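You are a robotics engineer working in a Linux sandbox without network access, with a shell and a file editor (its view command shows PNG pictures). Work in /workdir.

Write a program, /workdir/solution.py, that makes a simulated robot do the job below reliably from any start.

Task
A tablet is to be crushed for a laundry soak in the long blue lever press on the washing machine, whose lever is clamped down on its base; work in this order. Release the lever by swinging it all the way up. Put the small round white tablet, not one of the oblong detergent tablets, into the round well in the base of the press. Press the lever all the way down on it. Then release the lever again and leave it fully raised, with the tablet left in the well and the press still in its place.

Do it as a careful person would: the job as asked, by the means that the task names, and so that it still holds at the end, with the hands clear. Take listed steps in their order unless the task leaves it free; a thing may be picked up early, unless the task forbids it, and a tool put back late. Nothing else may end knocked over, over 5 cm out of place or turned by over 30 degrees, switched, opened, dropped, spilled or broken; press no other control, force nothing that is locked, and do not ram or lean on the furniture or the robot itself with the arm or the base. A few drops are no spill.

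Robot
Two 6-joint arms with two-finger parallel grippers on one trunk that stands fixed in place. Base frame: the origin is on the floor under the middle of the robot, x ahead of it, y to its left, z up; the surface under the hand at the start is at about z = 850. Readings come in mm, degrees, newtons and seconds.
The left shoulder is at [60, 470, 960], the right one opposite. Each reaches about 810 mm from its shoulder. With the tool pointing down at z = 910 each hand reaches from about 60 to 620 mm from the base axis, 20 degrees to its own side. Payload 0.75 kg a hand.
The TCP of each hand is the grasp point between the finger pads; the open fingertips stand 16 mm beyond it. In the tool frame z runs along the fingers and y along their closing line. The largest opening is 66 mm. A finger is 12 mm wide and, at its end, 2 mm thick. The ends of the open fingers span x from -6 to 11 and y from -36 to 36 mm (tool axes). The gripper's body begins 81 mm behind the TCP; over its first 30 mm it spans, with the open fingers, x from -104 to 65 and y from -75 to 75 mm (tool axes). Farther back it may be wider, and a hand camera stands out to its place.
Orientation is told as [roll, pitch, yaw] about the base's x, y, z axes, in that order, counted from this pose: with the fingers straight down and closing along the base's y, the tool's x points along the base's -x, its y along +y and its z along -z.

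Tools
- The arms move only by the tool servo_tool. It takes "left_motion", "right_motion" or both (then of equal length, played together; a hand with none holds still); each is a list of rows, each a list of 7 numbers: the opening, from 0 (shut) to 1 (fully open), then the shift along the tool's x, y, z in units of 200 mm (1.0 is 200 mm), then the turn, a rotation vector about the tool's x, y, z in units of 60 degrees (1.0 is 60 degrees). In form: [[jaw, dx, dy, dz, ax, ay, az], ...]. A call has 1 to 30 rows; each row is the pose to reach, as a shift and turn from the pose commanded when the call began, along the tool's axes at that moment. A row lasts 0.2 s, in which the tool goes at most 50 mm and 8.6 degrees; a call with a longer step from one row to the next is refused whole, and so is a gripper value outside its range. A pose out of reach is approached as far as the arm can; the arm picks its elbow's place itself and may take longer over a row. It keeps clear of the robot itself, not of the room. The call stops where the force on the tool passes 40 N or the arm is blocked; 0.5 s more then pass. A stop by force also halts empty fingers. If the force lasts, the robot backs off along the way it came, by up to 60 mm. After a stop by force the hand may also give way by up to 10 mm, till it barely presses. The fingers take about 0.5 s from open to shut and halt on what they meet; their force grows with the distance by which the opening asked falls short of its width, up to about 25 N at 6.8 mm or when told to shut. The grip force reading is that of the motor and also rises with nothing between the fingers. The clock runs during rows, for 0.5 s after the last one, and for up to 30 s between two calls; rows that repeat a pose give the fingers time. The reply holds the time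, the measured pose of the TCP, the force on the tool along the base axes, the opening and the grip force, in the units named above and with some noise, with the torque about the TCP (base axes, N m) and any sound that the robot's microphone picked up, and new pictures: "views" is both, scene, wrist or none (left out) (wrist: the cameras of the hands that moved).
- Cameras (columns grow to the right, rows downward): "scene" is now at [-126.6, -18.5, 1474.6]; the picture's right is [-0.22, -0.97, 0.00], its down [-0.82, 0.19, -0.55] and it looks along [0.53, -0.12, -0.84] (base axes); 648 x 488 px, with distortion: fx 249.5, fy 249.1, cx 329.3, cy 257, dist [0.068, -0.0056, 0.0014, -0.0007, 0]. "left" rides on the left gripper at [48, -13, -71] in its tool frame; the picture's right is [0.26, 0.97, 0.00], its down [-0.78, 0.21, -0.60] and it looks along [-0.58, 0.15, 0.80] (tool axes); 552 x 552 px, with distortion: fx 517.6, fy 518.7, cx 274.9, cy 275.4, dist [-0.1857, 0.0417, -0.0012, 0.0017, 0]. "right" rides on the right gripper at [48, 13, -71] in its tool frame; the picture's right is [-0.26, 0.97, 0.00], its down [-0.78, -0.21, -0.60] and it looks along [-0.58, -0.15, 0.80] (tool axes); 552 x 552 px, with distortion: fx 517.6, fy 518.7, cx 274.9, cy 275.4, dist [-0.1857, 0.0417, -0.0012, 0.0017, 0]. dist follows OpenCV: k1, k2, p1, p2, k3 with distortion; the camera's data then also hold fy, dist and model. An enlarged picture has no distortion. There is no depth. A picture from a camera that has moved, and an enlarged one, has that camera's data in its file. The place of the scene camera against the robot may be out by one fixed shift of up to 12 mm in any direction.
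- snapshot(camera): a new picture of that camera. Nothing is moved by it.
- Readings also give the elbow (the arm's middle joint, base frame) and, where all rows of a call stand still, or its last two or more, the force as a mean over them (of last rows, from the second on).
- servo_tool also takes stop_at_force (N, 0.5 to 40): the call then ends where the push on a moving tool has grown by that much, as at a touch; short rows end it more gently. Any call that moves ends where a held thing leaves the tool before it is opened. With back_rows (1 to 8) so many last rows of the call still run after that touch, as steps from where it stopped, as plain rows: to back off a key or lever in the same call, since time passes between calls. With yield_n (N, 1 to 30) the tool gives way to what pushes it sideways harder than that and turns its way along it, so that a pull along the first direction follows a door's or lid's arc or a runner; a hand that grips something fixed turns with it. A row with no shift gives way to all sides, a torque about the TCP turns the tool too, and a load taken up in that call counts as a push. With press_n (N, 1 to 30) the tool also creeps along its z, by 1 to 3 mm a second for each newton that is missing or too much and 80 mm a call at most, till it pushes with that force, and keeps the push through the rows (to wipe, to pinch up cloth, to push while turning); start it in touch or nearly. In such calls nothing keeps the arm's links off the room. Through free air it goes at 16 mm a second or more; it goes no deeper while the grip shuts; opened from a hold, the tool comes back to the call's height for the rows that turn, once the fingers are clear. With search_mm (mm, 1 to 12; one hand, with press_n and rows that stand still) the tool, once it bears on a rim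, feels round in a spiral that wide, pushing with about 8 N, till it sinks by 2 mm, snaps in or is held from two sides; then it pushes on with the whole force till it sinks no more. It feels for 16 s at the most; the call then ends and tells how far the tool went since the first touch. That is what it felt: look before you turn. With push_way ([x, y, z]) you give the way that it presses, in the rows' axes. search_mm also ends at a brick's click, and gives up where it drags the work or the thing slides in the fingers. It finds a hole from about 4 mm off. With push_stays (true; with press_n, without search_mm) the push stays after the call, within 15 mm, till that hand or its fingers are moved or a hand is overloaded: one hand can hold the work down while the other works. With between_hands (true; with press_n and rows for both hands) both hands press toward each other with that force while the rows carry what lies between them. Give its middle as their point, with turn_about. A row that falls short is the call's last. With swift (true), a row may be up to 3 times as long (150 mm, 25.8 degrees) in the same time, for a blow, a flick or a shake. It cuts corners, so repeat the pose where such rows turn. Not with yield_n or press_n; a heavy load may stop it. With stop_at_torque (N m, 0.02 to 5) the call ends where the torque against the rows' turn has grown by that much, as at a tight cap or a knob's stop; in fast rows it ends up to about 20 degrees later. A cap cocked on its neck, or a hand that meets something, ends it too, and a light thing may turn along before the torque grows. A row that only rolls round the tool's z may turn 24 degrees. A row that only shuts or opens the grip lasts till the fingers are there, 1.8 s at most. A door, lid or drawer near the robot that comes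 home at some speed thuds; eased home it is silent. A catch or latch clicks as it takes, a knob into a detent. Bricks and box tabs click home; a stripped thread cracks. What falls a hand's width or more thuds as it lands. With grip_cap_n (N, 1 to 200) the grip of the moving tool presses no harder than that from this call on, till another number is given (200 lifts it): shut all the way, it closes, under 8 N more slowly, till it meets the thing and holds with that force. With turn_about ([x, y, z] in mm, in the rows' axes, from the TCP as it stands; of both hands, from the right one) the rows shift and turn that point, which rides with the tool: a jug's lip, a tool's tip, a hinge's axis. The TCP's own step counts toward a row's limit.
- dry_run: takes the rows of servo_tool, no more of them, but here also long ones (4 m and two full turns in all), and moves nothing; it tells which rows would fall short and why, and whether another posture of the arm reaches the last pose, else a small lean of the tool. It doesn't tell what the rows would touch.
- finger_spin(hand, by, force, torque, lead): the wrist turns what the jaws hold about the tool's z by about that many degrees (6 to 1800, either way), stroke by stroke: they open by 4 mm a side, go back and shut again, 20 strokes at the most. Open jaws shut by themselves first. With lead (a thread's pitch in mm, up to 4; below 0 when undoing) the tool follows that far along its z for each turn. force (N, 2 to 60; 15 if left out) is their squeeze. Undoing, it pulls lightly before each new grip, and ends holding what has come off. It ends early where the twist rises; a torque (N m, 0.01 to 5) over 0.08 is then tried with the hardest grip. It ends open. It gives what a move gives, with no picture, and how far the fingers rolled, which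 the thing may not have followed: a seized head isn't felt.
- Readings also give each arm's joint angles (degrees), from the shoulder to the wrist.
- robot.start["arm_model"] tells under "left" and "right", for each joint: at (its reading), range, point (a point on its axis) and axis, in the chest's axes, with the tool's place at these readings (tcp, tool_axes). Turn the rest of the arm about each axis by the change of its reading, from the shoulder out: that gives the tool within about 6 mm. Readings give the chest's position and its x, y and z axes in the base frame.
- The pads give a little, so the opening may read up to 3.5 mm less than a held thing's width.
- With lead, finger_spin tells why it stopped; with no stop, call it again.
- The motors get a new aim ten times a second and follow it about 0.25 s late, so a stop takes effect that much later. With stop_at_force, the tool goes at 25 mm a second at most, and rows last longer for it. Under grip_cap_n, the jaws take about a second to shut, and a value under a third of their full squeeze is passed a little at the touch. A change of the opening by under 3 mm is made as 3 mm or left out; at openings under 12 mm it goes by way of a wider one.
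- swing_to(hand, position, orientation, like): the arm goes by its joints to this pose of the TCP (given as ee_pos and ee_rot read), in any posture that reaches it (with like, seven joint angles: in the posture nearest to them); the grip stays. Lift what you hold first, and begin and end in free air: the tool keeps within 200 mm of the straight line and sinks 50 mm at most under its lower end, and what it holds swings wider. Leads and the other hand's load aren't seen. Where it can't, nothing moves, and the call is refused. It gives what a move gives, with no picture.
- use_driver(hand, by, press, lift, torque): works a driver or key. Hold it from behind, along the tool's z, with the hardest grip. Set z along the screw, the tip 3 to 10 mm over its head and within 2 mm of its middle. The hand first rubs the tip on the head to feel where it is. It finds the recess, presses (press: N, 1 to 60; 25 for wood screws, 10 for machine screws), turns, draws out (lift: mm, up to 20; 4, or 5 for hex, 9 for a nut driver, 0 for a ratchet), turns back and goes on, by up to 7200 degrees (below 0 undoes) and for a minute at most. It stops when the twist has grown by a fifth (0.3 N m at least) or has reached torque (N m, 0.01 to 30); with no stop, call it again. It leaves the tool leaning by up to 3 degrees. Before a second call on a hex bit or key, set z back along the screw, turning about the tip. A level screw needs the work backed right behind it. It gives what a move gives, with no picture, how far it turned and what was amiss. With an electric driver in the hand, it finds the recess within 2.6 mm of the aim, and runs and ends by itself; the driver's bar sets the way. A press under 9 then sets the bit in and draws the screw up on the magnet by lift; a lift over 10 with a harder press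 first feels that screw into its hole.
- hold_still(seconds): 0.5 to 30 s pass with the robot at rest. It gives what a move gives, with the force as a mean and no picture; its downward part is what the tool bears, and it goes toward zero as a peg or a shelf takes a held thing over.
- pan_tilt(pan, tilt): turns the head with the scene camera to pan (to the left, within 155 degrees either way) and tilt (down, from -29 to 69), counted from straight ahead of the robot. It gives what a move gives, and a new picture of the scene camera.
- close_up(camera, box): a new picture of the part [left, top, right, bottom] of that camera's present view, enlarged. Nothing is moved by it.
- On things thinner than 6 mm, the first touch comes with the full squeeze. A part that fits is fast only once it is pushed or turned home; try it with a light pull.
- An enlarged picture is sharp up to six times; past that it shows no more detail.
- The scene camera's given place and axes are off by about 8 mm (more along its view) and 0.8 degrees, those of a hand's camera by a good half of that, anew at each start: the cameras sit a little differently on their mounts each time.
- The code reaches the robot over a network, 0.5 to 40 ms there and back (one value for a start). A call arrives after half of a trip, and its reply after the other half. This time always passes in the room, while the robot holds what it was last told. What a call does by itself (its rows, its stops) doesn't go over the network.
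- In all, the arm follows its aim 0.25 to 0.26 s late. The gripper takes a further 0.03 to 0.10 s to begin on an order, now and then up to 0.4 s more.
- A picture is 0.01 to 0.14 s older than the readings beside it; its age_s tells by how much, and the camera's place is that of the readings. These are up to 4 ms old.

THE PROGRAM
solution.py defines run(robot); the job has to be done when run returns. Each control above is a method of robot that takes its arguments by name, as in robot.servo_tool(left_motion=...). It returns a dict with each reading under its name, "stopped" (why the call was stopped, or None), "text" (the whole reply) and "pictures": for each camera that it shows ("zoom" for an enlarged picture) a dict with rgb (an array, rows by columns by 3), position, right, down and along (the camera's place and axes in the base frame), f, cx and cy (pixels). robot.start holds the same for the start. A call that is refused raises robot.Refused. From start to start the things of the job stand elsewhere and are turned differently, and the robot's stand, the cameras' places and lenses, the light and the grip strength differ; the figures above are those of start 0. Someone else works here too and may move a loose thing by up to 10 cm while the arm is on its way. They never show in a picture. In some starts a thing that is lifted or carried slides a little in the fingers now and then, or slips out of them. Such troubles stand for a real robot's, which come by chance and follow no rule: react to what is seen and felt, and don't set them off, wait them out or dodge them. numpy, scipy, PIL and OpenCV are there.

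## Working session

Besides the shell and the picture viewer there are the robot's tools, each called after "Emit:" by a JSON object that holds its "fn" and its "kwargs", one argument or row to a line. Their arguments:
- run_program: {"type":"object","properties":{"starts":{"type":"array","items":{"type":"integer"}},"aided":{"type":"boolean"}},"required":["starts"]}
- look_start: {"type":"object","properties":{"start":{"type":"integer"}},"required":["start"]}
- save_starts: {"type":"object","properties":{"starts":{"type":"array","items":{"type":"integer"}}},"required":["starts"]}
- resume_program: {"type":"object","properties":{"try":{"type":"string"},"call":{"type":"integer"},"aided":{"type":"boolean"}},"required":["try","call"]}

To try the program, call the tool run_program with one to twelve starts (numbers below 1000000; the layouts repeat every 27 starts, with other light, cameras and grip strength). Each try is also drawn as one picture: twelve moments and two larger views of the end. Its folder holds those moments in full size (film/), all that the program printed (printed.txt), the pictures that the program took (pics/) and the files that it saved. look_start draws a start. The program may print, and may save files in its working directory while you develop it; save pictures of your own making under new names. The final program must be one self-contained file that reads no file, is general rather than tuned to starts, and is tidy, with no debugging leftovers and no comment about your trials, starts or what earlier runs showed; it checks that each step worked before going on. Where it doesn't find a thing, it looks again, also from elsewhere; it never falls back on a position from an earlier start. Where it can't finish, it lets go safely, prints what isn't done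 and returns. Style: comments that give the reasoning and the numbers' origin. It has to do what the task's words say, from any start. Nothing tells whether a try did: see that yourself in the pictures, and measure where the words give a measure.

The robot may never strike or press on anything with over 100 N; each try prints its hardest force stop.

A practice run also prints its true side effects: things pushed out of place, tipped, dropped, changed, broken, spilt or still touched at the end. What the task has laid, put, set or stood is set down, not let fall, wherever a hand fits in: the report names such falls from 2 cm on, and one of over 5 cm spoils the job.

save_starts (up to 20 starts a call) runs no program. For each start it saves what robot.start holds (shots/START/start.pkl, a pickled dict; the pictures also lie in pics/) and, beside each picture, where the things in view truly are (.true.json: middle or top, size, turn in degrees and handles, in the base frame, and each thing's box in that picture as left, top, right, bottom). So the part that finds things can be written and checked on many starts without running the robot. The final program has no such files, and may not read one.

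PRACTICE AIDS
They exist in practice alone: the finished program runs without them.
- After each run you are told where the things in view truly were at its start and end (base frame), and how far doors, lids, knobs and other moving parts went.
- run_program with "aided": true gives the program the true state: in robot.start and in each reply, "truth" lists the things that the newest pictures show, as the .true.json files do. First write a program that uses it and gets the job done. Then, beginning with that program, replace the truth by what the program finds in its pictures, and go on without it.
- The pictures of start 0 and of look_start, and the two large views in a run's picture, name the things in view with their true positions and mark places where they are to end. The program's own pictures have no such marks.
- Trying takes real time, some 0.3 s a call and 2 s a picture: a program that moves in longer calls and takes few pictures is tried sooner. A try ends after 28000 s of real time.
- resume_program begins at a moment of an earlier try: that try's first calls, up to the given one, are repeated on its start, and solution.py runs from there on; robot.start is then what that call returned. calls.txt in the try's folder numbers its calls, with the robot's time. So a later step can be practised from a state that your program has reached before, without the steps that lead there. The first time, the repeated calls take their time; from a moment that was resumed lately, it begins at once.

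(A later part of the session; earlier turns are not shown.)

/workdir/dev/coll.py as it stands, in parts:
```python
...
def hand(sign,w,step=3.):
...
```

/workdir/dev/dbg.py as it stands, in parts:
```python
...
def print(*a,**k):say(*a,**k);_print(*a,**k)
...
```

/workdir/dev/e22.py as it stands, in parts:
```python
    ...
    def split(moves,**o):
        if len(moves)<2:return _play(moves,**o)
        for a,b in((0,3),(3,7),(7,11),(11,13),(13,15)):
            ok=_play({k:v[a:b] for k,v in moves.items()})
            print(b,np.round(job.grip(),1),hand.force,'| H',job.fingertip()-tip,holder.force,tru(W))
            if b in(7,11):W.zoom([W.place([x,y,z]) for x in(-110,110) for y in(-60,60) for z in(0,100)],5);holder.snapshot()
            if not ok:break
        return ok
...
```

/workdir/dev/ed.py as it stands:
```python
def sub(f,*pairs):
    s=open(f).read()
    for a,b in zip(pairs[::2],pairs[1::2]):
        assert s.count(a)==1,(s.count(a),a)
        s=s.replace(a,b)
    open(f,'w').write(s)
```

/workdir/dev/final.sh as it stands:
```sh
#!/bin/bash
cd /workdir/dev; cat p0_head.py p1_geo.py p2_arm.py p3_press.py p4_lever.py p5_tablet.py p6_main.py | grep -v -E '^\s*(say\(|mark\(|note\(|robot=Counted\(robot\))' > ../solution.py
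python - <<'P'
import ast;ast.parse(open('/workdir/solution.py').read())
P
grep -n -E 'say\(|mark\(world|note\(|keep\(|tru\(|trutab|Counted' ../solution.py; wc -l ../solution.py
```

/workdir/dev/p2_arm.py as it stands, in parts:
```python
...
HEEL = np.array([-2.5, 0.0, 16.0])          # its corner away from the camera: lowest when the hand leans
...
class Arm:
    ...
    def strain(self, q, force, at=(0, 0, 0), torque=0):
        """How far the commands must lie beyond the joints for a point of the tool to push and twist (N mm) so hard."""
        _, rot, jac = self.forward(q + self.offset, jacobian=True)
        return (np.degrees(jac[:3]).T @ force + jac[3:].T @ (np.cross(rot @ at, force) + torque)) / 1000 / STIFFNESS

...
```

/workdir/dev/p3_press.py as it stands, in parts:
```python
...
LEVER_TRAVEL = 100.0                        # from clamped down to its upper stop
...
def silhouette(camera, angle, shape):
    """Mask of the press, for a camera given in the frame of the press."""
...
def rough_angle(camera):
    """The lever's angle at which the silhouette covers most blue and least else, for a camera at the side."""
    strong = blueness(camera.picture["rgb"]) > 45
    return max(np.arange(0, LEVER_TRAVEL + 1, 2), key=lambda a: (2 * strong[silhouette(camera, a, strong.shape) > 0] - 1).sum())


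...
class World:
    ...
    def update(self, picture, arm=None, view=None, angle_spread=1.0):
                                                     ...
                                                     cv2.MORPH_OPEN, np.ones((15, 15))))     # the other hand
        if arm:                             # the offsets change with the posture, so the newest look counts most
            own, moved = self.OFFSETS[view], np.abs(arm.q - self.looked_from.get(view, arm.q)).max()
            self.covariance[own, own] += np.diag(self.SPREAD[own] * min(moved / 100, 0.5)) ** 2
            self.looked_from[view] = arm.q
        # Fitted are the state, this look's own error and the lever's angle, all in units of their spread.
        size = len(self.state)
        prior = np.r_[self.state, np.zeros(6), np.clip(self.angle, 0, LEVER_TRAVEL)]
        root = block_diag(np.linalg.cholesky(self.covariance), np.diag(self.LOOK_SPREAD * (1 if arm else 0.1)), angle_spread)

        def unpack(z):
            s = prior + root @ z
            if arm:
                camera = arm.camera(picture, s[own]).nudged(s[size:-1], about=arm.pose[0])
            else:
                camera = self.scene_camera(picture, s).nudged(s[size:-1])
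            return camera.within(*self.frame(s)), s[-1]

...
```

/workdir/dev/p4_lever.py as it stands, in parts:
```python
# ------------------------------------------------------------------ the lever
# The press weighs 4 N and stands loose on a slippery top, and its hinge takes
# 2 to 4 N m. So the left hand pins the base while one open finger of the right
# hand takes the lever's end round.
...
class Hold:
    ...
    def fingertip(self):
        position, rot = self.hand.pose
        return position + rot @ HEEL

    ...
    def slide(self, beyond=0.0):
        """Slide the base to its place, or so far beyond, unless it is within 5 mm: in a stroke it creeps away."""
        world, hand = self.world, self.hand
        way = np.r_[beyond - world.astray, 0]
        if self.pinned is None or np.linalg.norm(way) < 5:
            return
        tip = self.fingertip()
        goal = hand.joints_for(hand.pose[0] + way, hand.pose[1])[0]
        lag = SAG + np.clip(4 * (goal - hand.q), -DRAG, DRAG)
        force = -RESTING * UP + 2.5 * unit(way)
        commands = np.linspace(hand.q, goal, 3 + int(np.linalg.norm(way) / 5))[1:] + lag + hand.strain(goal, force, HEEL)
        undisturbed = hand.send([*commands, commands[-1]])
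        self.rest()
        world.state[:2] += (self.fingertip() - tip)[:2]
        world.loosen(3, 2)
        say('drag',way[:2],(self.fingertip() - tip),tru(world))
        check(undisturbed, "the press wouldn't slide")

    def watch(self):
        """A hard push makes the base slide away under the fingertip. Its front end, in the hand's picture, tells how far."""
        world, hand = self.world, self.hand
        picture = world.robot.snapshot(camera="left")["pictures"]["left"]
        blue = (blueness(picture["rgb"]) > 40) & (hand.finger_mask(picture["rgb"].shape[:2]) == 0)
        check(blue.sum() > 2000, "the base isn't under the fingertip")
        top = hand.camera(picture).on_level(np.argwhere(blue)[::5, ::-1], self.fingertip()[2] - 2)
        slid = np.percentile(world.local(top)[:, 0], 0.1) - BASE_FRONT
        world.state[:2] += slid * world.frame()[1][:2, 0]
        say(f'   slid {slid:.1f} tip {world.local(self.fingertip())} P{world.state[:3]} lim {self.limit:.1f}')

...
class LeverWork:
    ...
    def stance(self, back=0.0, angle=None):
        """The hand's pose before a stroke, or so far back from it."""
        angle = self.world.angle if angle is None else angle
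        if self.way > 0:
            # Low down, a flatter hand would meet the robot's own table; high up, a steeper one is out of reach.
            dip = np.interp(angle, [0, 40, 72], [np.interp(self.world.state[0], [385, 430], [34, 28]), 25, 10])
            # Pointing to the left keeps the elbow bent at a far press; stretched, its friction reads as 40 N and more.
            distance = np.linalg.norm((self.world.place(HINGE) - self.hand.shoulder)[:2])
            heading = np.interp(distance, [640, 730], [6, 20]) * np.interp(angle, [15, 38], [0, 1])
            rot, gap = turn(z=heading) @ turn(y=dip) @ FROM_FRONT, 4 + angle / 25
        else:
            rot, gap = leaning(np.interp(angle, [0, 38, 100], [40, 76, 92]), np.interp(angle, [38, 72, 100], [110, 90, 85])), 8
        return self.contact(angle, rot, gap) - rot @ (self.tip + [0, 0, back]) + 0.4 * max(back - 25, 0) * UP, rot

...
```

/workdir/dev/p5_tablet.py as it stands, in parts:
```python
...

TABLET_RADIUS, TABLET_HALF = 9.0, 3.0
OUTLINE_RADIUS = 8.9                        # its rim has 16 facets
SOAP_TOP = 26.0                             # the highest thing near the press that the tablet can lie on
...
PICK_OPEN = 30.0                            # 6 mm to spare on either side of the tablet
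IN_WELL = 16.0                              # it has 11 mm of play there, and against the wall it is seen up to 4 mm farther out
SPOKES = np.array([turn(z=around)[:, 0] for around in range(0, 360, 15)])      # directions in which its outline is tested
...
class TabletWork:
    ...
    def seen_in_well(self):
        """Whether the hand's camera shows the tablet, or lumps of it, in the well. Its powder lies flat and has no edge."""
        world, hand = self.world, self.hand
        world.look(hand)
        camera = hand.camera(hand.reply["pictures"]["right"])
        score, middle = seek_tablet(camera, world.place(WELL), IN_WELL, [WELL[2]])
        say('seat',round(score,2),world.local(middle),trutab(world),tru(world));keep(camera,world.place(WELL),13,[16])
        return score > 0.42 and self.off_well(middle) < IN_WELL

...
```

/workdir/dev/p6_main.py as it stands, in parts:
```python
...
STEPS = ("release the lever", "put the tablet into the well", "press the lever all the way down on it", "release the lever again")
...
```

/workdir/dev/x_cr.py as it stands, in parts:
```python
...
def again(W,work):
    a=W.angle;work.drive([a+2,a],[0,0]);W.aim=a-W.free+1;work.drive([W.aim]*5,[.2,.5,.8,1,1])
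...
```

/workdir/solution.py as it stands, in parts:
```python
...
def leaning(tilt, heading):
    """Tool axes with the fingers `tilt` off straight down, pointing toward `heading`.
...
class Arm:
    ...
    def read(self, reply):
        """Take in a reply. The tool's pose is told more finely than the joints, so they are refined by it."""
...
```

View /tmp/a.jpg

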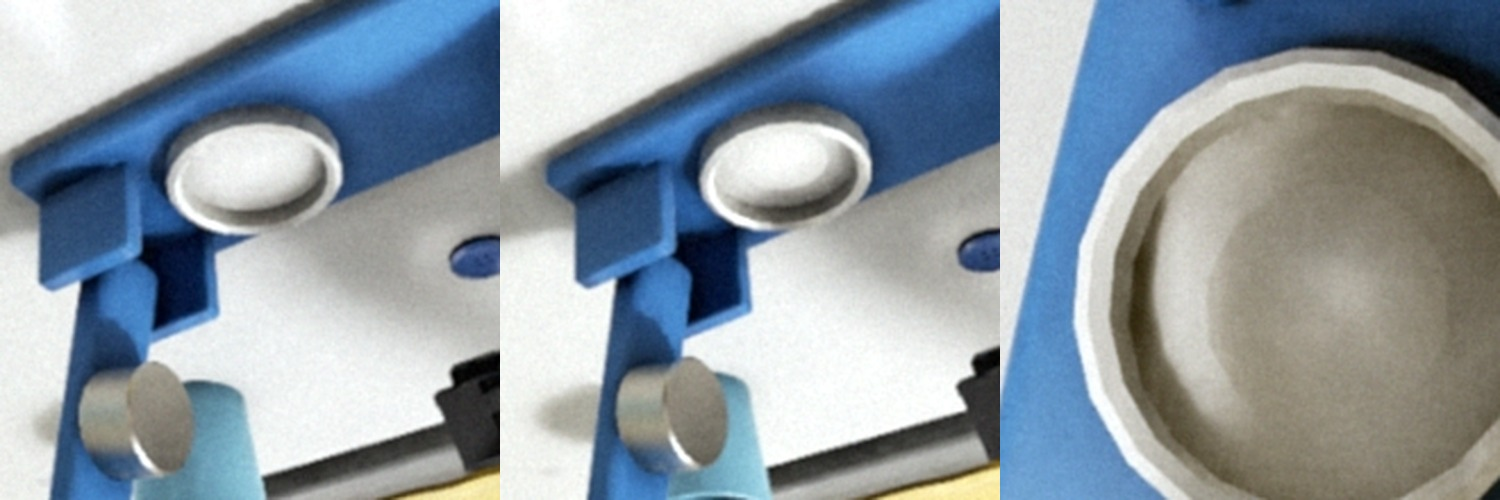

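```bash
cd /workdir; python - <<'P'
import ast,re,collections,builtins
src=open('solution.py').read();T=ast.parse(src)
words=collections.Counter(re.findall(r'[A-Za-z_]\w*',re.sub(r'#.*','',src)))
defs=set()
for n in ast.walk(T):
    if isinstance(n,(ast.FunctionDef,ast.ClassDef)):defs.add(n.name)
    if isinstance(n,ast.Name) and isinstance(n.ctx,ast.Store):defs.add(n.id)
    if isinstance(n,ast.Attribute) and isinstance(n.ctx,ast.Store):defs.add(n.attr)
    if isinstance(n,ast.arg):defs.add(n.arg)
    if isinstance(n,(ast.Import,ast.ImportFrom)):defs|={(a.asname or a.name) for a in n.names}
print('once:',[d for d in defs if words[d]<2])
print('undefined:',{n.id for n in ast.walk(T) if isinstance(n,ast.Name) and n.id not in defs and not hasattr(builtins,n.id)})
print('long:',[(i+1,len(l)) for i,l in enumerate(src.split('\n')) if len(l)>124])
P
grep -n -E "torque|\.limit\b|\bwidth\b" solution.py | cut -c1-130 | head -30; grep -n -i -E "start|trial|\brun|earlier|tried|tries" solution.py | grep -E '#|"""' | cut -c1-170; head -24 solution.py; tail -50 solution.py
```

```text
once: ['TABLET_RADIUS', 'run']
undefined: {'slip', 'trouble', 'refusal'}
long: [(534, 128), (671, 125), (945, 125), (1035, 127), (1185, 128), (1410, 130), (1481, 131)]
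219:        self.width = reply[self.side + "_gripper_width"]
221:        self.torque = np.array(reply[self.side + "_wrist_torque"], float)
298:    def strain(self, q, force, at=(0, 0, 0), torque=0):
301:        return (np.degrees(jac[:3]).T @ force + jac[3:].T @ (np.cross(rot @ at, force) + torque)) / 1000 / STIFFNESS
367:    def finger_lines(self, width):
371:            corners = (FINGER_OUTLINE + [0, width / 2, 0]) * [1, side, 1]
385:        points, ways = self.finger_lines(self.width)
418:            corners = (np.vstack([FINGER_OUTLINE, root]) + [0, self.width / 2, 0]) * [1, side, 1]
518:            u, v, width, height = cv2.boundingRect(halo.astype(np.uint8))
519:            if width == 0:
521:            match = cv2.matchTemplate(strong, (2 * model - halo)[v:v + height, u:u + width], cv2.TM_CCORR)
741:        height, width = self.overview["rgb"].shape[:2]
744:        box = np.clip(np.r_[low, high], 0, [width, height, width, height])
840:        self.limit = world.pinning          # most newtons with which it does so
881:        newtons = [min(RESTING + 1.3 * np.linalg.norm(push) + 0.6 * min(push[2], 0), self.limit) for push in pushes]
890:        elif newtons[-1] == self.limit:
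891:            self.limit = np.clip(self.limit + 0.5 * (SAFE_READING - np.linalg.norm(hand.force)), 24, 37)
1048:        torque = np.cross(reach, force)[2]
1049:        excess = torque - np.clip(torque, -PAN_TORQUE, PAN_TORQUE)
1325:        return self.hand.opening == 0 and 13 < self.hand.width < 20
31:    """Something didn't go as planned; letting go, looking again and starting over may mend it."""
818:RUN_UP = 21.0                               # from here the lever goes down in small steps
"""Crush a tablet in the lever press: release the lever, load the well, press, release again.

The press is found by fitting a model of its edges to the pictures, which also
corrects the arms' own readings. The left hand pins the loose base whenever the
right hand works the lever, and the right hand carries the tablet. Every step is
checked by eye or by feel; after a slip the hands let go, and it is tried anew.
"""

from contextlib import suppress
from itertools import product

import cv2
import numpy as np
from scipy.linalg import block_diag
from scipy.ndimage import gaussian_filter, map_coordinates, shift
from scipy.optimize import least_squares

# ------------------------------------------------------------------ geometry
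# Millimetres and degrees throughout. A pose is (position, rotation matrix).

UP = np.array([0.0, 0.0, 1.0])
TOOL_DOWN = np.diag([-1.0, 1.0, -1.0])      # the tool's axes at roll = pitch = yaw = 0
TOP_Z = 850.0                               # top of the washing machine



def press_down(world):
    for _ in range(3):
        if world.angle > OVER_TABLET or world.astray[0] < SET_BACK[0] - 10:
            lower(world)
        else:                               # all is ready for the pushes, for which the base isn't held
            with LeverWork(Hold(world, AT_HINGE), -1) as work:
                work.crush()
        if world.angle < SURE:
            return world.left.park()
    raise Trouble("the lever doesn't go all the way down")


def do_job(world, done):
    """The steps in their order; each is added to `done` once it has been seen to hold."""
    tablet = TabletWork(world)
    world.left.calibrate()
    world.right.calibrate()
    world.start_over()
    world.set_home()
    for _ in range(3):
        world.persist(release, world)
        done.add(STEPS[0])
        world.persist(tablet.load)
        done.add(STEPS[1])
        world.persist(press_down, world)
        if world.tablet_met:
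            break
        done.clear()                        # the ram met nothing, so the tablet has been moved meanwhile
    else:
        raise Trouble("the ram doesn't meet the tablet")
    done.add(STEPS[2])
    world.persist(release, world)
    done.add(STEPS[3])
    if world.persist(tablet.uncrushed):
        done.discard(STEPS[2])
        raise Trouble("the tablet hasn't crumbled")


def run(robot):
    world, done = World(robot), set()
    try:
        do_job(world, done)
        print("Done: the tablet lies crushed in the well, and the lever is fully raised.")
    except (Trouble, Slip, robot.Refused) as trouble:       # each step lets go on its way out
        print(f"Stopped, as {trouble}. Not done: {'; '.join(s for s in STEPS if s not in done) or 'the last look into the well'}.")
    for arm in (world.right, world.left):
        with suppress(Slip):
            arm.park()
```

```bash
cd /workdir/dev; python - <<'P'
from ed import sub
sub('p5_tablet.py','TABLET_RADIUS, TABLET_HALF = 9.0, 3.0\nOUTLINE_RADIUS = 8.9                        # its rim has 16 facets',
 'TABLET_HALF = 3.0                           # half its thickness\nOUTLINE_RADIUS = 8.9                        # 18 mm across, but its rim has 16 facets',
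 "IN_WELL = 16.0                              # it has 11 mm of play there, and against the wall it is seen up to 4 mm farther out",
 "IN_WELL = 16.0                              # its 11 mm of play; against the wall it is seen up to 4 mm farther out",
 '''"""Whether the hand's camera shows the tablet, or lumps of it, in the well. Its powder lies flat and has no edge."""''',
 '''"""Whether the hand's camera shows the tablet, or lumps of it, in the well. Powder shows no edge."""''')
sub('p2_arm.py','''        self.torque = np.array(reply[self.side + "_wrist_torque"], float)\n''','',
 'def strain(self, q, force, at=(0, 0, 0), torque=0):','def strain(self, q, force, at=(0, 0, 0)):',
 'to push and twist (N mm) so hard.','to push so hard.',
 'jac[3:].T @ (np.cross(rot @ at, force) + torque))','jac[3:].T @ np.cross(rot @ at, force))')
sub('p3_press.py',
'''    return max(np.arange(0, LEVER_TRAVEL + 1, 2), key=lambda a: (2 * strong[silhouette(camera, a, strong.shape) > 0] - 1).sum())
''','''    angles = np.arange(0, LEVER_TRAVEL + 1, 2)
    return angles[np.argmax([(2 * strong[silhouette(camera, a, strong.shape) > 0] - 1).sum() for a in angles])]
''',
'''        root = block_diag(np.linalg.cholesky(self.covariance), np.diag(self.LOOK_SPREAD * (1 if arm else 0.1)), angle_spread)
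''','''        own_error = np.diag(self.LOOK_SPREAD * (1 if arm else 0.1))
        root = block_diag(np.linalg.cholesky(self.covariance), own_error, angle_spread)
''')
sub('p4_lever.py',
'''        commands = np.linspace(hand.q, goal, 3 + int(np.linalg.norm(way) / 5))[1:] + lag + hand.strain(goal, force, HEEL)
''','''        path = np.linspace(hand.q, goal, 3 + int(np.linalg.norm(way) / 5))[1:]
        commands = path + lag + hand.strain(goal, force, HEEL)
''',
'''            rot, gap = leaning(np.interp(angle, [0, 38, 100], [40, 76, 92]), np.interp(angle, [38, 72, 100], [110, 90, 85])), 8
''','''            # From the side, the steeper the lower the lever is, so that the hand clears the soap and the base.
            tilt, heading = np.interp(angle, [0, 38, 100], [40, 76, 92]), np.interp(angle, [38, 72, 100], [110, 90, 85])
            rot, gap = leaning(tilt, heading), 8
''',
'''        """A hard push makes the base slide away under the fingertip. Its front end, in the hand's picture, tells how far."""''',
'''        """A hard push slides the base away under the fingertip. Its front end, in the hand's picture, tells how far."""''',
'''# The press weighs 4 N and stands loose on a slippery top, and its hinge takes
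# 2 to 4 N m.''','''# The press weighs 4 N and stands loose on a slippery top, and its hinge takes
# 1.5 to 4.7 N m.''')
sub('p6_main.py',
'''        print(f"Stopped, as {trouble}. Not done: {'; '.join(s for s in STEPS if s not in done) or 'the last look into the well'}.")
''','''        left_over = [step for step in STEPS if step not in done] or ["the last look into the well"]
        print(f"Stopped, as {trouble}. Not done: {'; '.join(left_over)}.")
''')
open('p0_head.py','w').write('''"""Crush a tablet in the lever press: release the lever, load the well, press, release again.

The press is found by fitting a model of its edges to the pictures, which also
corrects the arms' own readings. The left hand pins the loose base while the
right hand swings the lever, and lets go for the crushing pushes; the right
hand also carries the tablet. Every step is checked by eye or by feel; after a
slip the hands let go, look again and go on from how things then stand.
"""

''')
P
./final.sh; awk 'length>124{print FILENAME": "FNR" "length}' ../solution.py; sed -n '/^# -* the lever/,/^class Hold/p' ../solution.py; cp ../solution.py final_v1.py
```

```text
1490 ../solution.py
../solution.py: 1415 130
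# ------------------------------------------------------------------ the lever
# The press weighs 4 N and stands loose on a slippery top, and its hinge takes
# 1.5 to 4.7 N m. So the left hand pins the base while one open finger of the right
# hand takes the lever's end round.

BASE_TOP, BASE_FRONT = 11.0, -100.0
RESTING = 10.0                              # newtons with which the base is pinned between strokes
TABLE_SHARE = 4.0                           # newtons of a level push that the machine's top takes
FINGER_FRICTION = 0.57                      # level push that the fingertip holds, for each newton of pinning
SAFE_READING = 35.0                         # newtons; the robot stops at 40, and friction moves the reading by 3
# Where the base is pinned (x, y, heading of the hand): beside the lever, far from the end that the press would
# tip over. That is the hinge's end when the lever is lifted, and the front when it is pulled from upright.
AT_FRONT, AT_HINGE = (-52, 21, -94), (50, 28, -70)
# High up the lever is pushed partly to the left. From this angle on, there is room to pin the base on its right.
ACROSS, ROOM_ACROSS = (-48, -19, -83), 51.0
PIN_TILT = 43.0                             # any more, and the gripper's body would touch the machine
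LEVER_LENGTH, LEVER_MIDDLE, LEVER_HALF = 190.0, 1.0, 5.2    # its mid-plane lies 1 mm over the hinge
END_RADIUS = 177.0                          # where the fingertip meets it
WAYPOINTS = {1: (38, 55, 78), -1: (72, 38)}     # the wrist alone takes the fingertip through 35 degrees at most
STEP = {1: 7.0, -1: 40.0}                   # degrees a call: few going up, where the base may slide
PAN_TORQUE = 10000.0                        # N mm; asked for more, the arm's first joint stalls
# The base may stand out over the machine's front edge by up to 27 mm. Before the lever is pressed with the base
# let go, the press is set back so far that the line of the push meets the top; the next hold brings it home.
SET_BACK = np.array([28.0, 0.0])
RUN_UP = 21.0                               # from here the lever goes down in small steps
OVER_TABLET, PAST_TABLET = 14.5, 6.5        # the ram meets a tablet at 8 to 14 degrees, by its place in the well
NUDGE, TOUCH = 0.4, 0.8                     # degrees of aim, and of trailing it: about 3 and 6 N on the tablet
CRUSHING = (2.0, 2.5, 3.0, 3.5, 4.0)        # trails of the pushes, 7 N a degree on the tablet; from 45 N on it splinters
FELT_DOWN = 3.2                             # the fingertip tells the angle to 2 degrees, and a tablet stops it at 6 or more
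FRICTION_RANGE = (1500, 4700)               # N mm; more would take the push past the robot's 40 N
GIVE = 0.47                                 # degrees by which the lever trails its aim for each newton missing
FROM_FRONT = np.array([[0, 0, 1.0], [-1, 0, 0], [0, -1, 0]])    # level, one finger over the other, camera to the right
# The fingertip that works: the lower one pushes from the front, the far one pulls from the side.
WORKING_TIP = {1: np.array([2.7, FULL_OPEN / 2, 16]), -1: HEEL + [0, FULL_OPEN / 2, 0]}


class Hold:
```

Emit:
{"fn": "run_program", "kwargs": {
  "starts": [101,102,103,104,105,106,107,108,109,110,111,112]
}}

```text
start 101: the program ran to its end; ended at 415 s after 313 calls; force stops 0; side effects: none; picture: runs/165_start101/film.png
truly, at the start (base frame, mm): crusher lever middle [406.0, 0.0, 885.0], turned to 0.0 degrees (shut -100.0, open 0.0); tablet middle [399.0, -120.0, 879.0], turned 90.0 degrees; pill crusher top [439.0, 0.0, 863.0], turned -90.0 degrees; gall soap bar middle [399.0, -120.0, 863.0], turned 90.0 degrees; button middle [419.0, 100.0, 852.0], turned 90.0 degrees; pill crusher middle [409.0, 0.0, 872.0], turned -90.0 degrees; sponge middle [500.0, -280.0, 866.0]; washing machine power button middle [307.0, -220.0, 760.0], slid to -0.0 (shut 0.0, open 2.0); washing machine program dial middle [299.0, -65.0, 776.0], turned to -0.0 degrees (shut 0.0, open 315.0); washing machine soap drawer middle [390.0, 116.0, 770.0], slid to 0.0 (shut 0.0, open 200.0); bottle cap middle [669.0, 20.0, 1063.0], turned -90.0 degrees; dosing cup middle [569.0, 140.0, 880.0], turned 90.0 degrees; washing machine start button middle [307.0, -325.0, 760.0], slid to -0.0 (shut 0.0, open 2.0)
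truly, at the end (base frame, mm): crusher lever middle [502.0, 1.0, 968.0], turned to -100.0 degrees (shut -100.0, open 0.0); tablet middle [-24700.0, 40800.0, -99997.0], turned 94.0 degrees; pill crusher top [438.0, 1.0, 863.0], turned -90.0 degrees; sponge middle [500.0, -280.0, 866.0]; cleaning cloth middle [468.0, 402.0, 853.0], its own corners [[579.0, 288.0, 854.0], [584.0, 505.0, 853.0], [364.0, 512.0, 854.0], [359.0, 294.0, 853.0]], 100% lying open; gall soap bar middle [399.0, -116.0, 863.0], turned 90.0 degrees; dosing cup middle [569.0, 140.0, 880.0], turned 90.0 degrees; spray bottle trigger middle [776.0, -263.0, 1075.0], turned to -0.0 degrees (shut 0.0, open 20.0); button middle [419.0, 100.0, 852.0], turned 90.0 degrees; bottle cap middle [669.0, 20.0, 1063.0], turned -90.0 degrees; detergent tablet middle [668.0, -230.0, 861.0], turned 102.0 degrees; spray bottle middle [769.0, -300.0, 985.0], turned -100.0 degrees; detergent tablet middle [668.0, -170.0, 861.0], turned 108.0 degrees; tablet tub middle [689.0, -200.0, 872.0], turned 90.0 degrees; washing machine start button middle [307.0, -325.0, 760.0], slid to -0.0 (shut 0.0, open 2.0); detergent tablet middle [710.0, -230.0, 861.0], turned 90.0 degrees
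truly, parts that move: crusher lever turns from -100 (shut) to 0 (open) degrees: 0 at the start, -100 to 0 on the way, -100 at the end; washing machine power button slides from 0 (shut) to 2 (open) mm: -0 at the start, -0 to -0 on the way, -0 at the end; washing machine program dial turns from 0 (shut) to 315 (open) degrees: -0 at the start, -0 to -0 on the way, -0 at the end; washing machine soap drawer slides from 0 (shut) to 200 (open) mm: 0 at the start, 0 to 0 on the way, 0 at the end; washing machine start button slides from 0 (shut) to 2 (open) mm: -0 at the start, -0 to -0 on the way, -0 at the end; tumble dryer start button slides from 0 (shut) to 2 (open) mm: -0 at the start, -0 to -0 on the way, -0 at the end; spray bottle trigger turns from 0 (shut) to 20 (open) degrees: -0 at the start, -0 to -0 on the way, -0 at the end; tumble dryer power button slides from 0 (shut) to 2 (open) mm: -0 at the start, -0 to -0 on the way, -0 at the end
Done: the tablet lies crushed in the well, and the lever is fully raised.

start 102: the program ran to its end; ended at 444 s after 329 calls; force stops 1, the hardest at 40 N; side effects: none; picture: runs/165_start102/film.png
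truly, at the start (base frame, mm): crusher lever middle [398.0, 50.0, 885.0], turned to 0.0 degrees (shut -100.0, open 0.0); tablet middle [391.0, -70.0, 879.0], turned 90.0 degrees; pill crusher top [431.0, 50.0, 863.0], turned -90.0 degrees; button middle [411.0, 150.0, 852.0], turned 90.0 degrees; pill crusher middle [401.0, 50.0, 872.0], turned -90.0 degrees; gall soap bar middle [391.0, -70.0, 863.0], turned 90.0 degrees; washing machine program dial middle [299.0, -15.0, 776.0], turned to -0.0 degrees (shut 0.0, open 315.0); washing machine soap drawer middle [390.0, 166.0, 770.0], slid to 0.0 (shut 0.0, open 200.0); bottle cap middle [661.0, 70.0, 1063.0], turned -90.0 degrees; dosing cup middle [561.0, 190.0, 880.0], turned 90.0 degrees; sponge middle [500.0, -230.0, 866.0]
truly, at the end (base frame, mm): crusher lever middle [495.0, 50.0, 968.0], turned to -99.9 degrees (shut -100.0, open 0.0); tablet middle [-24700.0, 40850.0, -99997.0], turned 92.0 degrees; pill crusher top [431.0, 51.0, 863.0], turned -90.0 degrees; sponge middle [500.0, -230.0, 866.0]; dosing cup middle [561.0, 190.0, 880.0], turned 90.0 degrees; bottle cap middle [661.0, 70.0, 1063.0], turned -90.0 degrees; button middle [411.0, 150.0, 852.0], turned 90.0 degrees; cleaning cloth middle [468.0, 452.0, 853.0], its own corners [[579.0, 338.0, 854.0], [584.0, 555.0, 853.0], [364.0, 562.0, 854.0], [359.0, 344.0, 853.0]], 100% lying open; spray bottle trigger middle [768.0, -213.0, 1075.0], turned to -0.0 degrees (shut 0.0, open 20.0); gall soap bar middle [392.0, -69.0, 863.0], turned 90.0 degrees; pill crusher middle [401.0, 51.0, 872.0], turned -90.0 degrees; laundry liquid bottle middle [661.0, 70.0, 959.0], turned -90.0 degrees; detergent tablet middle [660.0, -180.0, 861.0], turned 102.0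 degrees; spray bottle middle [761.0, -250.0, 985.0], turned -100.0 degrees; washing machine start button middle [307.0, -275.0, 760.0], slid to -0.0 (shut 0.0, open 2.0); washing machine soap drawer middle [390.0, 166.0, 770.0], slid to 0.0 (shut 0.0, open 200.0)
truly, parts that move: crusher lever turns from -100 (shut) to 0 (open) degrees: 0 at the start, -100 to 0 on the way, -99.9 at the end; washing machine program dial turns from 0 (shut) to 315 (open) degrees: -0 at the start, -0 to -0 on the way, -0 at the end; washing machine soap drawer slides from 0 (shut) to 200 (open) mm: 0 at the start, 0 to 0 on the way, 0 at the end; tumble dryer start button slides from 0 (shut) to 2 (open) mm: -0 at the start, -0 to -0 on the way, -0 at the end; spray bottle trigger turns from 0 (shut) to 20 (open) degrees: -0 at the start, -0 to -0 on the way, -0 at the end; washing machine start button slides from 0 (shut) to 2 (open) mm: -0 at the start, -0 to -0 on the way, -0 at the end; tumble dryer power button slides from 0 (shut) to 2 (open) mm: -0 at the start, -0 to -0 on the way, -0 at the end; washer tap turns from 0 (shut) to 90 (open) degrees: 90 at the start, 90 to 90 on the way, 90 at the end
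Done: the tablet lies crushed in the well, and the lever is fully raised.

start 103: the program ran to its end; ended at 392 s after 289 calls; force stops 0; side effects: none; picture: runs/165_start103/film.png
truly, at the start (base frame, mm): crusher lever middle [437.0, -14.0, 885.0], turned to 0.0 degrees (shut -100.0, open 0.0); tablet middle [430.0, -134.0, 879.0], turned 90.0 degrees; pill crusher top [470.0, -14.0, 863.0], turned -90.0 degrees; gall soap bar middle [430.0, -134.0, 863.0], turned 90.0 degrees; button middle [450.0, 86.0, 852.0], turned 90.0 degrees; pill crusher middle [440.0, -14.0, 872.0], turned -90.0 degrees; sponge middle [500.0, -330.0, 866.0]; washing machine program dial middle [299.0, -115.0, 776.0], turned to -0.0 degrees (shut 0.0, open 315.0); washing machine soap drawer middle [390.0, 66.0, 770.0], slid to 0.0 (shut 0.0, open 200.0); washing machine power button middle [307.0, -270.0, 760.0], slid to -0.0 (shut 0.0, open 2.0); tumble dryer start button middle [287.0, 255.0, 760.0], slid to -0.0 (shut 0.0, open 2.0); dosing cup middle [600.0, 126.0, 880.0], turned 90.0 degrees; cleaning cloth middle [468.0, 352.0, 853.0], its own corners [[579.0, 238.0, 854.0], [584.0, 455.0, 853.0], [364.0, 462.0, 854.0], [359.0, 244.0, 853.0]], 100% lying open; bottle cap middle [700.0, 6.0, 1063.0], turned -90.0 degrees
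truly, at the end (base frame, mm): crusher lever middle [532.0, -8.0, 968.0], turned to -100.0 degrees (shut -100.0, open 0.0); tablet middle [-24700.0, 40750.0, -99997.0], turned 96.0 degrees; pill crusher top [468.0, -12.0, 863.0], turned -86.0 degrees; sponge middle [500.0, -330.0, 866.0]; cleaning cloth middle [468.0, 352.0, 853.0], its own corners [[579.0, 238.0, 854.0], [584.0, 455.0, 853.0], [364.0, 462.0, 854.0], [359.0, 244.0, 853.0]], 100% lying open; gall soap bar middle [431.0, -130.0, 863.0], turned 90.0 degrees; button middle [450.0, 86.0, 852.0], turned 90.0 degrees; dosing cup middle [600.0, 126.0, 880.0], turned 90.0 degrees; spray bottle trigger middle [807.0, -278.0, 1075.0], turned to -0.0 degrees (shut 0.0, open 20.0); bottle cap middle [700.0, 6.0, 1063.0], turned -90.0 degrees; detergent tablet middle [699.0, -244.0, 861.0], turned 102.0 degrees; pill crusher middle [438.0, -14.0, 872.0], turned -86.0 degrees; washing machine power button middle [307.0, -270.0, 760.0], slid to -0.0 (shut 0.0, open 2.0); washing machine start button middle [307.0, -375.0, 760.0], slid to -0.0 (shut 0.0, open 2.0); tumble dryer start button middle [287.0, 255.0, 760.0], slid to -0.0 (shut 0.0, open 2.0); tumble dryer power button middle [287.0, 360.0, 760.0], slid to -0.0 (shut 0.0, open 2.0)
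truly, parts that move: crusher lever turns from -100 (shut) to 0 (open) degrees: 0 at the start, -100 to 0 on the way, -100 at the end; washing machine program dial turns from 0 (shut) to 315 (open) degrees: -0 at the start, -0 to -0 on the way, -0 at the end; washing machine soap drawer slides from 0 (shut) to 200 (open) mm: 0 at the start, 0 to 0 on the way, 0 at the end; washing machine power button slides from 0 (shut) to 2 (open) mm: -0 at the start, -0 to -0 on the way, -0 at the end; tumble dryer start button slides from 0 (shut) to 2 (open) mm: -0 at the start, -0 to -0 on the way, -0 at the end; tumble dryer power button slides from 0 (shut) to 2 (open) mm: -0 at the start, -0 to -0 on the way, -0 at the end; spray bottle trigger turns from 0 (shut) to 20 (open) degrees: -0 at the start, -0 to -0 on the way, -0 at the end; washing machine start button slides from 0 (shut) to 2 (open) mm: -0 at the start, -0 to -0 on the way, -0 at the end
Done: the tablet lies crushed in the well, and the lever is fully raised.

start 104: the program ran to its end; ended at 405 s after 315 calls; force stops 0; side effects: none; picture: runs/165_start104/film.png
truly, at the start (base frame, mm): crusher lever middle [459.0, 50.0, 885.0], turned to 0.0 degrees (shut -100.0, open 0.0); tablet middle [452.0, -70.0, 879.0], turned 90.0 degrees; pill crusher top [492.0, 50.0, 863.0], turned -90.0 degrees; gall soap bar middle [452.0, -70.0, 863.0], turned 90.0 degrees; button middle [472.0, 150.0, 852.0], turned 90.0 degrees; pill crusher middle [462.0, 50.0, 872.0], turned -90.0 degrees; washing machine program dial middle [349.0, -15.0, 776.0], turned to -0.0 degrees (shut 0.0, open 315.0); washing machine power button middle [357.0, -170.0, 760.0], slid to -0.0 (shut 0.0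, open 2.0); sponge middle [550.0, -230.0, 866.0]; washing machine soap drawer middle [440.0, 166.0, 770.0], slid to 0.0 (shut 0.0, open 200.0); washing machine start button middle [357.0, -275.0, 760.0], slid to -0.0 (shut 0.0, open 2.0)
truly, at the end (base frame, mm): crusher lever middle [555.0, 59.0, 968.0], turned to -100.0 degrees (shut -100.0, open 0.0); tablet middle [-24650.0, 40850.0, -99997.0], turned 106.0 degrees; pill crusher top [492.0, 53.0, 863.0], turned -85.0 degrees; sponge middle [550.0, -230.0, 866.0]; button middle [472.0, 150.0, 852.0], turned 90.0 degrees; cleaning cloth middle [518.0, 452.0, 853.0], its own corners [[629.0, 338.0, 854.0], [634.0, 555.0, 853.0], [414.0, 562.0, 854.0], [409.0, 344.0, 853.0]], 100% lying open; dosing cup middle [622.0, 190.0, 880.0], turned 90.0 degrees; gall soap bar middle [455.0, -72.0, 863.0], turned 91.0 degrees; bottle cap middle [722.0, 70.0, 1063.0], turned -90.0 degrees; pill crusher middle [462.0, 51.0, 872.0], turned -85.0 degrees; washing machine start button middle [357.0, -275.0, 760.0], slid to -0.0 (shut 0.0, open 2.0); washing machine soap drawer middle [440.0, 166.0, 770.0], slid to 0.0 (shut 0.0, open 200.0); spray bottle trigger middle [829.0, -213.0, 1075.0], turned to -0.0 degrees (shut 0.0, open 20.0); washing machine power button middle [357.0, -170.0, 760.0], slid to -0.0 (shut 0.0, open 2.0); laundry liquid bottle middle [722.0, 70.0, 959.0], turned -90.0 degrees; detergent tablet middle [721.0, -180.0, 861.0], turned 102.0 degrees
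truly, parts that move: crusher lever turns from -100 (shut) to 0 (open) degrees: 0 at the start, -100 to 0 on the way, -100 at the end; washing machine program dial turns from 0 (shut) to 315 (open) degrees: -0 at the start, -0 to -0 on the way, -0 at the end; washing machine power button slides from 0 (shut) to 2 (open) mm: -0 at the start, -0 to -0 on the way, -0 at the end; washing machine soap drawer slides from 0 (shut) to 200 (open) mm: 0 at the start, 0 to 0 on the way, 0 at the end; washing machine start button slides from 0 (shut) to 2 (open) mm: -0 at the start, -0 to -0 on the way, -0 at the end; tumble dryer start button slides from 0 (shut) to 2 (open) mm: -0 at the start, -0 to -0 on the way, -0 at the end; spray bottle trigger turns from 0 (shut) to 20 (open) degrees: -0 at the start, -0 to -0 on the way, -0 at the end; washer tap turns from 0 (shut) to 90 (open) degrees: 90 at the start, 90 to 90 on the way, 90 at the end
Done: the tablet lies crushed in the well, and the lever is fully raised.

start 105: the program ran to its end; ended at 418 s after 319 calls; force stops 2, the hardest at 43 N; side effects: none; picture: runs/165_start105/film.png
truly, at the start (base frame, mm): crusher lever middle [380.0, 0.0, 885.0], turned to 0.0 degrees (shut -100.0, open 0.0); tablet middle [373.0, -120.0, 879.0], turned 90.0 degrees; pill crusher top [413.0, 0.0, 863.0], turned -90.0 degrees; gall soap bar middle [373.0, -120.0, 863.0], turned 90.0 degrees; button middle [393.0, 100.0, 852.0], turned 90.0 degrees; pill crusher middle [383.0, 0.0, 872.0], turned -90.0 degrees; dosing cup middle [543.0, 140.0, 880.0], turned 90.0 degrees; washing machine program dial middle [299.0, -65.0, 776.0], turned to -0.0 degrees (shut 0.0, open 315.0); bottle cap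 middle [643.0, 20.0, 1063.0], turned -90.0 degrees; washing machine soap drawer middle [390.0, 116.0, 770.0], slid to 0.0 (shut 0.0, open 200.0); sponge middle [500.0, -280.0, 866.0]; washing machine power button middle [307.0, -220.0, 760.0], slid to -0.0 (shut 0.0, open 2.0); laundry liquid bottle middle [643.0, 20.0, 959.0], turned -90.0 degrees; tumble dryer start button middle [287.0, 305.0, 760.0], slid to -0.0 (shut 0.0, open 2.0); washing machine start button middle [307.0, -325.0, 760.0], slid to -0.0 (shut 0.0, open 2.0)
truly, at the end (base frame, mm): crusher lever middle [477.0, 8.0, 968.0], turned to -100.0 degrees (shut -100.0, open 0.0); tablet middle [-24700.0, 40800.0, -99997.0], turned 92.0 degrees; pill crusher top [413.0, 2.0, 863.0], turned -84.0 degrees; sponge middle [500.0, -280.0, 866.0]; cleaning cloth middle [468.0, 402.0, 853.0], its own corners [[579.0, 288.0, 854.0], [584.0, 505.0, 853.0], [364.0, 512.0, 854.0], [359.0, 294.0, 853.0]], 100% lying open; spray bottle trigger middle [750.0, -263.0, 1075.0], turned to -0.0 degrees (shut 0.0, open 20.0); dosing cup middle [543.0, 140.0, 880.0], turned 90.0 degrees; gall soap bar middle [374.0, -117.0, 863.0], turned 90.0 degrees; bottle cap middle [643.0, 20.0, 1063.0], turned -90.0 degrees; button middle [393.0, 100.0, 852.0], turned 90.0 degrees; detergent tablet middle [642.0, -230.0, 861.0], turned 102.0 degrees; spray bottle middle [743.0, -300.0, 985.0], turned -100.0 degrees; detergent tablet middle [642.0, -170.0, 861.0], turned 108.0 degrees; tablet tub middle [663.0, -200.0, 872.0], turned 90.0 degrees; detergent tablet middle [684.0, -230.0, 861.0], turned 90.0 degrees; washing machine start button middle [307.0, -325.0, 760.0], slid to -0.0 (shut 0.0, open 2.0)
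truly, parts that move: crusher lever turns from -100 (shut) to 0 (open) degrees: 0 at the start, -100 to 0 on the way, -100 at the end; washing machine program dial turns from 0 (shut) to 315 (open) degrees: -0 at the start, -0 to -0 on the way, -0 at the end; washing machine soap drawer slides from 0 (shut) to 200 (open) mm: 0 at the start, 0 to 0 on the way, 0 at the end; washing machine power button slides from 0 (shut) to 2 (open) mm: -0 at the start, -0 to -0 on the way, -0 at the end; tumble dryer start button slides from 0 (shut) to 2 (open) mm: -0 at the start, -0 to -0 on the way, -0 at the end; washing machine start button slides from 0 (shut) to 2 (open) mm: -0 at the start, -0 to -0 on the way, -0 at the end; tumble dryer power button slides from 0 (shut) to 2 (open) mm: -0 at the start, -0 to -0 on the way, -0 at the end; spray bottle trigger turns from 0 (shut) to 20 (open) degrees: -0 at the start, -0 to -0 on the way, -0 at the end
Done: the tablet lies crushed in the well, and the lever is fully raised.

start 106: the program ran to its end; ended at 416 s after 319 calls; force stops 0; side effects: none; picture: runs/165_start106/film.png
truly, at the start (base frame, mm): crusher lever middle [437.0, 53.0, 885.0], turned to 0.0 degrees (shut -100.0, open 0.0); tablet middle [430.0, -67.0, 879.0], turned 90.0 degrees; pill crusher top [470.0, 53.0, 863.0], turned -90.0 degrees; gall soap bar middle [430.0, -67.0, 863.0], turned 90.0 degrees; pill crusher middle [440.0, 53.0, 872.0], turned -90.0 degrees; button middle [450.0, 153.0, 852.0], turned 90.0 degrees; washing machine program dial middle [299.0, -65.0, 776.0], turned to -0.0 degrees (shut 0.0, open 315.0); washing machine soap drawer middle [390.0, 116.0, 770.0], slid to 0.0 (shut 0.0,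 open 200.0); sponge middle [500.0, -280.0, 866.0]; washing machine power button middle [307.0, -220.0, 760.0], slid to -0.0 (shut 0.0, open 2.0); tumble dryer start button middle [287.0, 305.0, 760.0], slid to -0.0 (shut 0.0, open 2.0); dosing cup middle [600.0, 193.0, 880.0], turned 90.0 degrees; bottle cap middle [700.0, 73.0, 1063.0], turned -90.0 degrees
truly, at the end (base frame, mm): crusher lever middle [532.0, 62.0, 968.0], turned to -100.0 degrees (shut -100.0, open 0.0); tablet middle [-24700.0, 40800.0, -99997.0], turned 89.0 degrees; pill crusher top [469.0, 57.0, 863.0], turned -85.0 degrees; sponge middle [500.0, -280.0, 866.0]; cleaning cloth middle [468.0, 402.0, 853.0], its own corners [[579.0, 288.0, 854.0], [584.0, 505.0, 853.0], [364.0, 512.0, 854.0], [359.0, 294.0, 853.0]], 100% lying open; button middle [450.0, 153.0, 852.0], turned 90.0 degrees; dosing cup middle [600.0, 193.0, 880.0], turned 90.0 degrees; bottle cap middle [700.0, 73.0, 1063.0], turned -90.0 degrees; gall soap bar middle [432.0, -65.0, 863.0], turned 90.0 degrees; pill crusher middle [439.0, 54.0, 872.0], turned -85.0 degrees; spray bottle trigger middle [807.0, -211.0, 1075.0], turned to -0.0 degrees (shut 0.0, open 20.0); laundry liquid bottle middle [700.0, 73.0, 959.0], turned -90.0 degrees; detergent tablet middle [699.0, -177.0, 861.0], turned 102.0 degrees; washing machine soap drawer middle [390.0, 116.0, 770.0], slid to 0.0 (shut 0.0, open 200.0); spray bottle middle [800.0, -248.0, 985.0], turned -100.0 degrees
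truly, parts that move: crusher lever turns from -100 (shut) to 0 (open) degrees: 0 at the start, -100 to 0 on the way, -100 at the end; washing machine program dial turns from 0 (shut) to 315 (open) degrees: -0 at the start, -0 to -0 on the way, -0 at the end; washing machine soap drawer slides from 0 (shut) to 200 (open) mm: 0 at the start, 0 to 0 on the way, 0 at the end; washing machine power button slides from 0 (shut) to 2 (open) mm: -0 at the start, -0 to -0 on the way, -0 at the end; tumble dryer start button slides from 0 (shut) to 2 (open) mm: -0 at the start, -0 to -0 on the way, -0 at the end; tumble dryer power button slides from 0 (shut) to 2 (open) mm: -0 at the start, -0 to -0 on the way, -0 at the end; spray bottle trigger turns from 0 (shut) to 20 (open) degrees: -0 at the start, -0 to -0 on the way, -0 at the end; washing machine start button slides from 0 (shut) to 2 (open) mm: -0 at the start, -0 to -0 on the way, -0 at the end
Done: the tablet lies crushed in the well, and the lever is fully raised.

start 107: the program ran to its end; ended at 567 s after 420 calls; force stops 0; side effects: none; picture: runs/165_start107/film.png
truly, at the start (base frame, mm): crusher lever middle [437.0, 53.0, 885.0], turned to 0.0 degrees (shut -100.0, open 0.0); tablet middle [430.0, -67.0, 879.0], turned 90.0 degrees; pill crusher top [470.0, 53.0, 863.0], turned -90.0 degrees; gall soap bar middle [430.0, -67.0, 863.0], turned 90.0 degrees; button middle [450.0, 153.0, 852.0], turned 90.0 degrees; pill crusher middle [440.0, 53.0, 872.0], turned -90.0 degrees; washing machine program dial middle [299.0, -65.0, 776.0], turned to -0.0 degrees (shut 0.0, open 315.0); washing machine soap drawer middle [390.0, 116.0, 770.0], slid to 0.0 (shut 0.0,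 open 200.0); sponge middle [500.0, -280.0, 866.0]; washing machine power button middle [307.0, -220.0, 760.0], slid to -0.0 (shut 0.0, open 2.0); tumble dryer start button middle [287.0, 305.0, 760.0], slid to -0.0 (shut 0.0, open 2.0); dosing cup middle [600.0, 193.0, 880.0], turned 90.0 degrees
truly, at the end (base frame, mm): crusher lever middle [533.0, 57.0, 968.0], turned to -100.0 degrees (shut -100.0, open 0.0); tablet middle [-24700.0, 40800.0, -99997.0], turned 92.0 degrees; pill crusher top [470.0, 54.0, 863.0], turned -88.0 degrees; sponge middle [500.0, -280.0, 866.0]; cleaning cloth middle [468.0, 402.0, 853.0], its own corners [[579.0, 288.0, 854.0], [584.0, 505.0, 853.0], [364.0, 512.0, 854.0], [359.0, 294.0, 853.0]], 100% lying open; button middle [450.0, 153.0, 852.0], turned 90.0 degrees; dosing cup middle [600.0, 193.0, 880.0], turned 90.0 degrees; bottle cap middle [700.0, 73.0, 1063.0], turned -90.0 degrees; gall soap bar middle [432.0, -66.0, 863.0], turned 90.0 degrees; pill crusher middle [440.0, 53.0, 872.0], turned -88.0 degrees; spray bottle trigger middle [807.0, -211.0, 1075.0], turned to -0.0 degrees (shut 0.0, open 20.0); laundry liquid bottle middle [700.0, 73.0, 959.0], turned -90.0 degrees; detergent tablet middle [699.0, -177.0, 861.0], turned 102.0 degrees; washing machine soap drawer middle [390.0, 116.0, 770.0], slid to 0.0 (shut 0.0, open 200.0); spray bottle middle [800.0, -248.0, 985.0], turned -100.0 degrees
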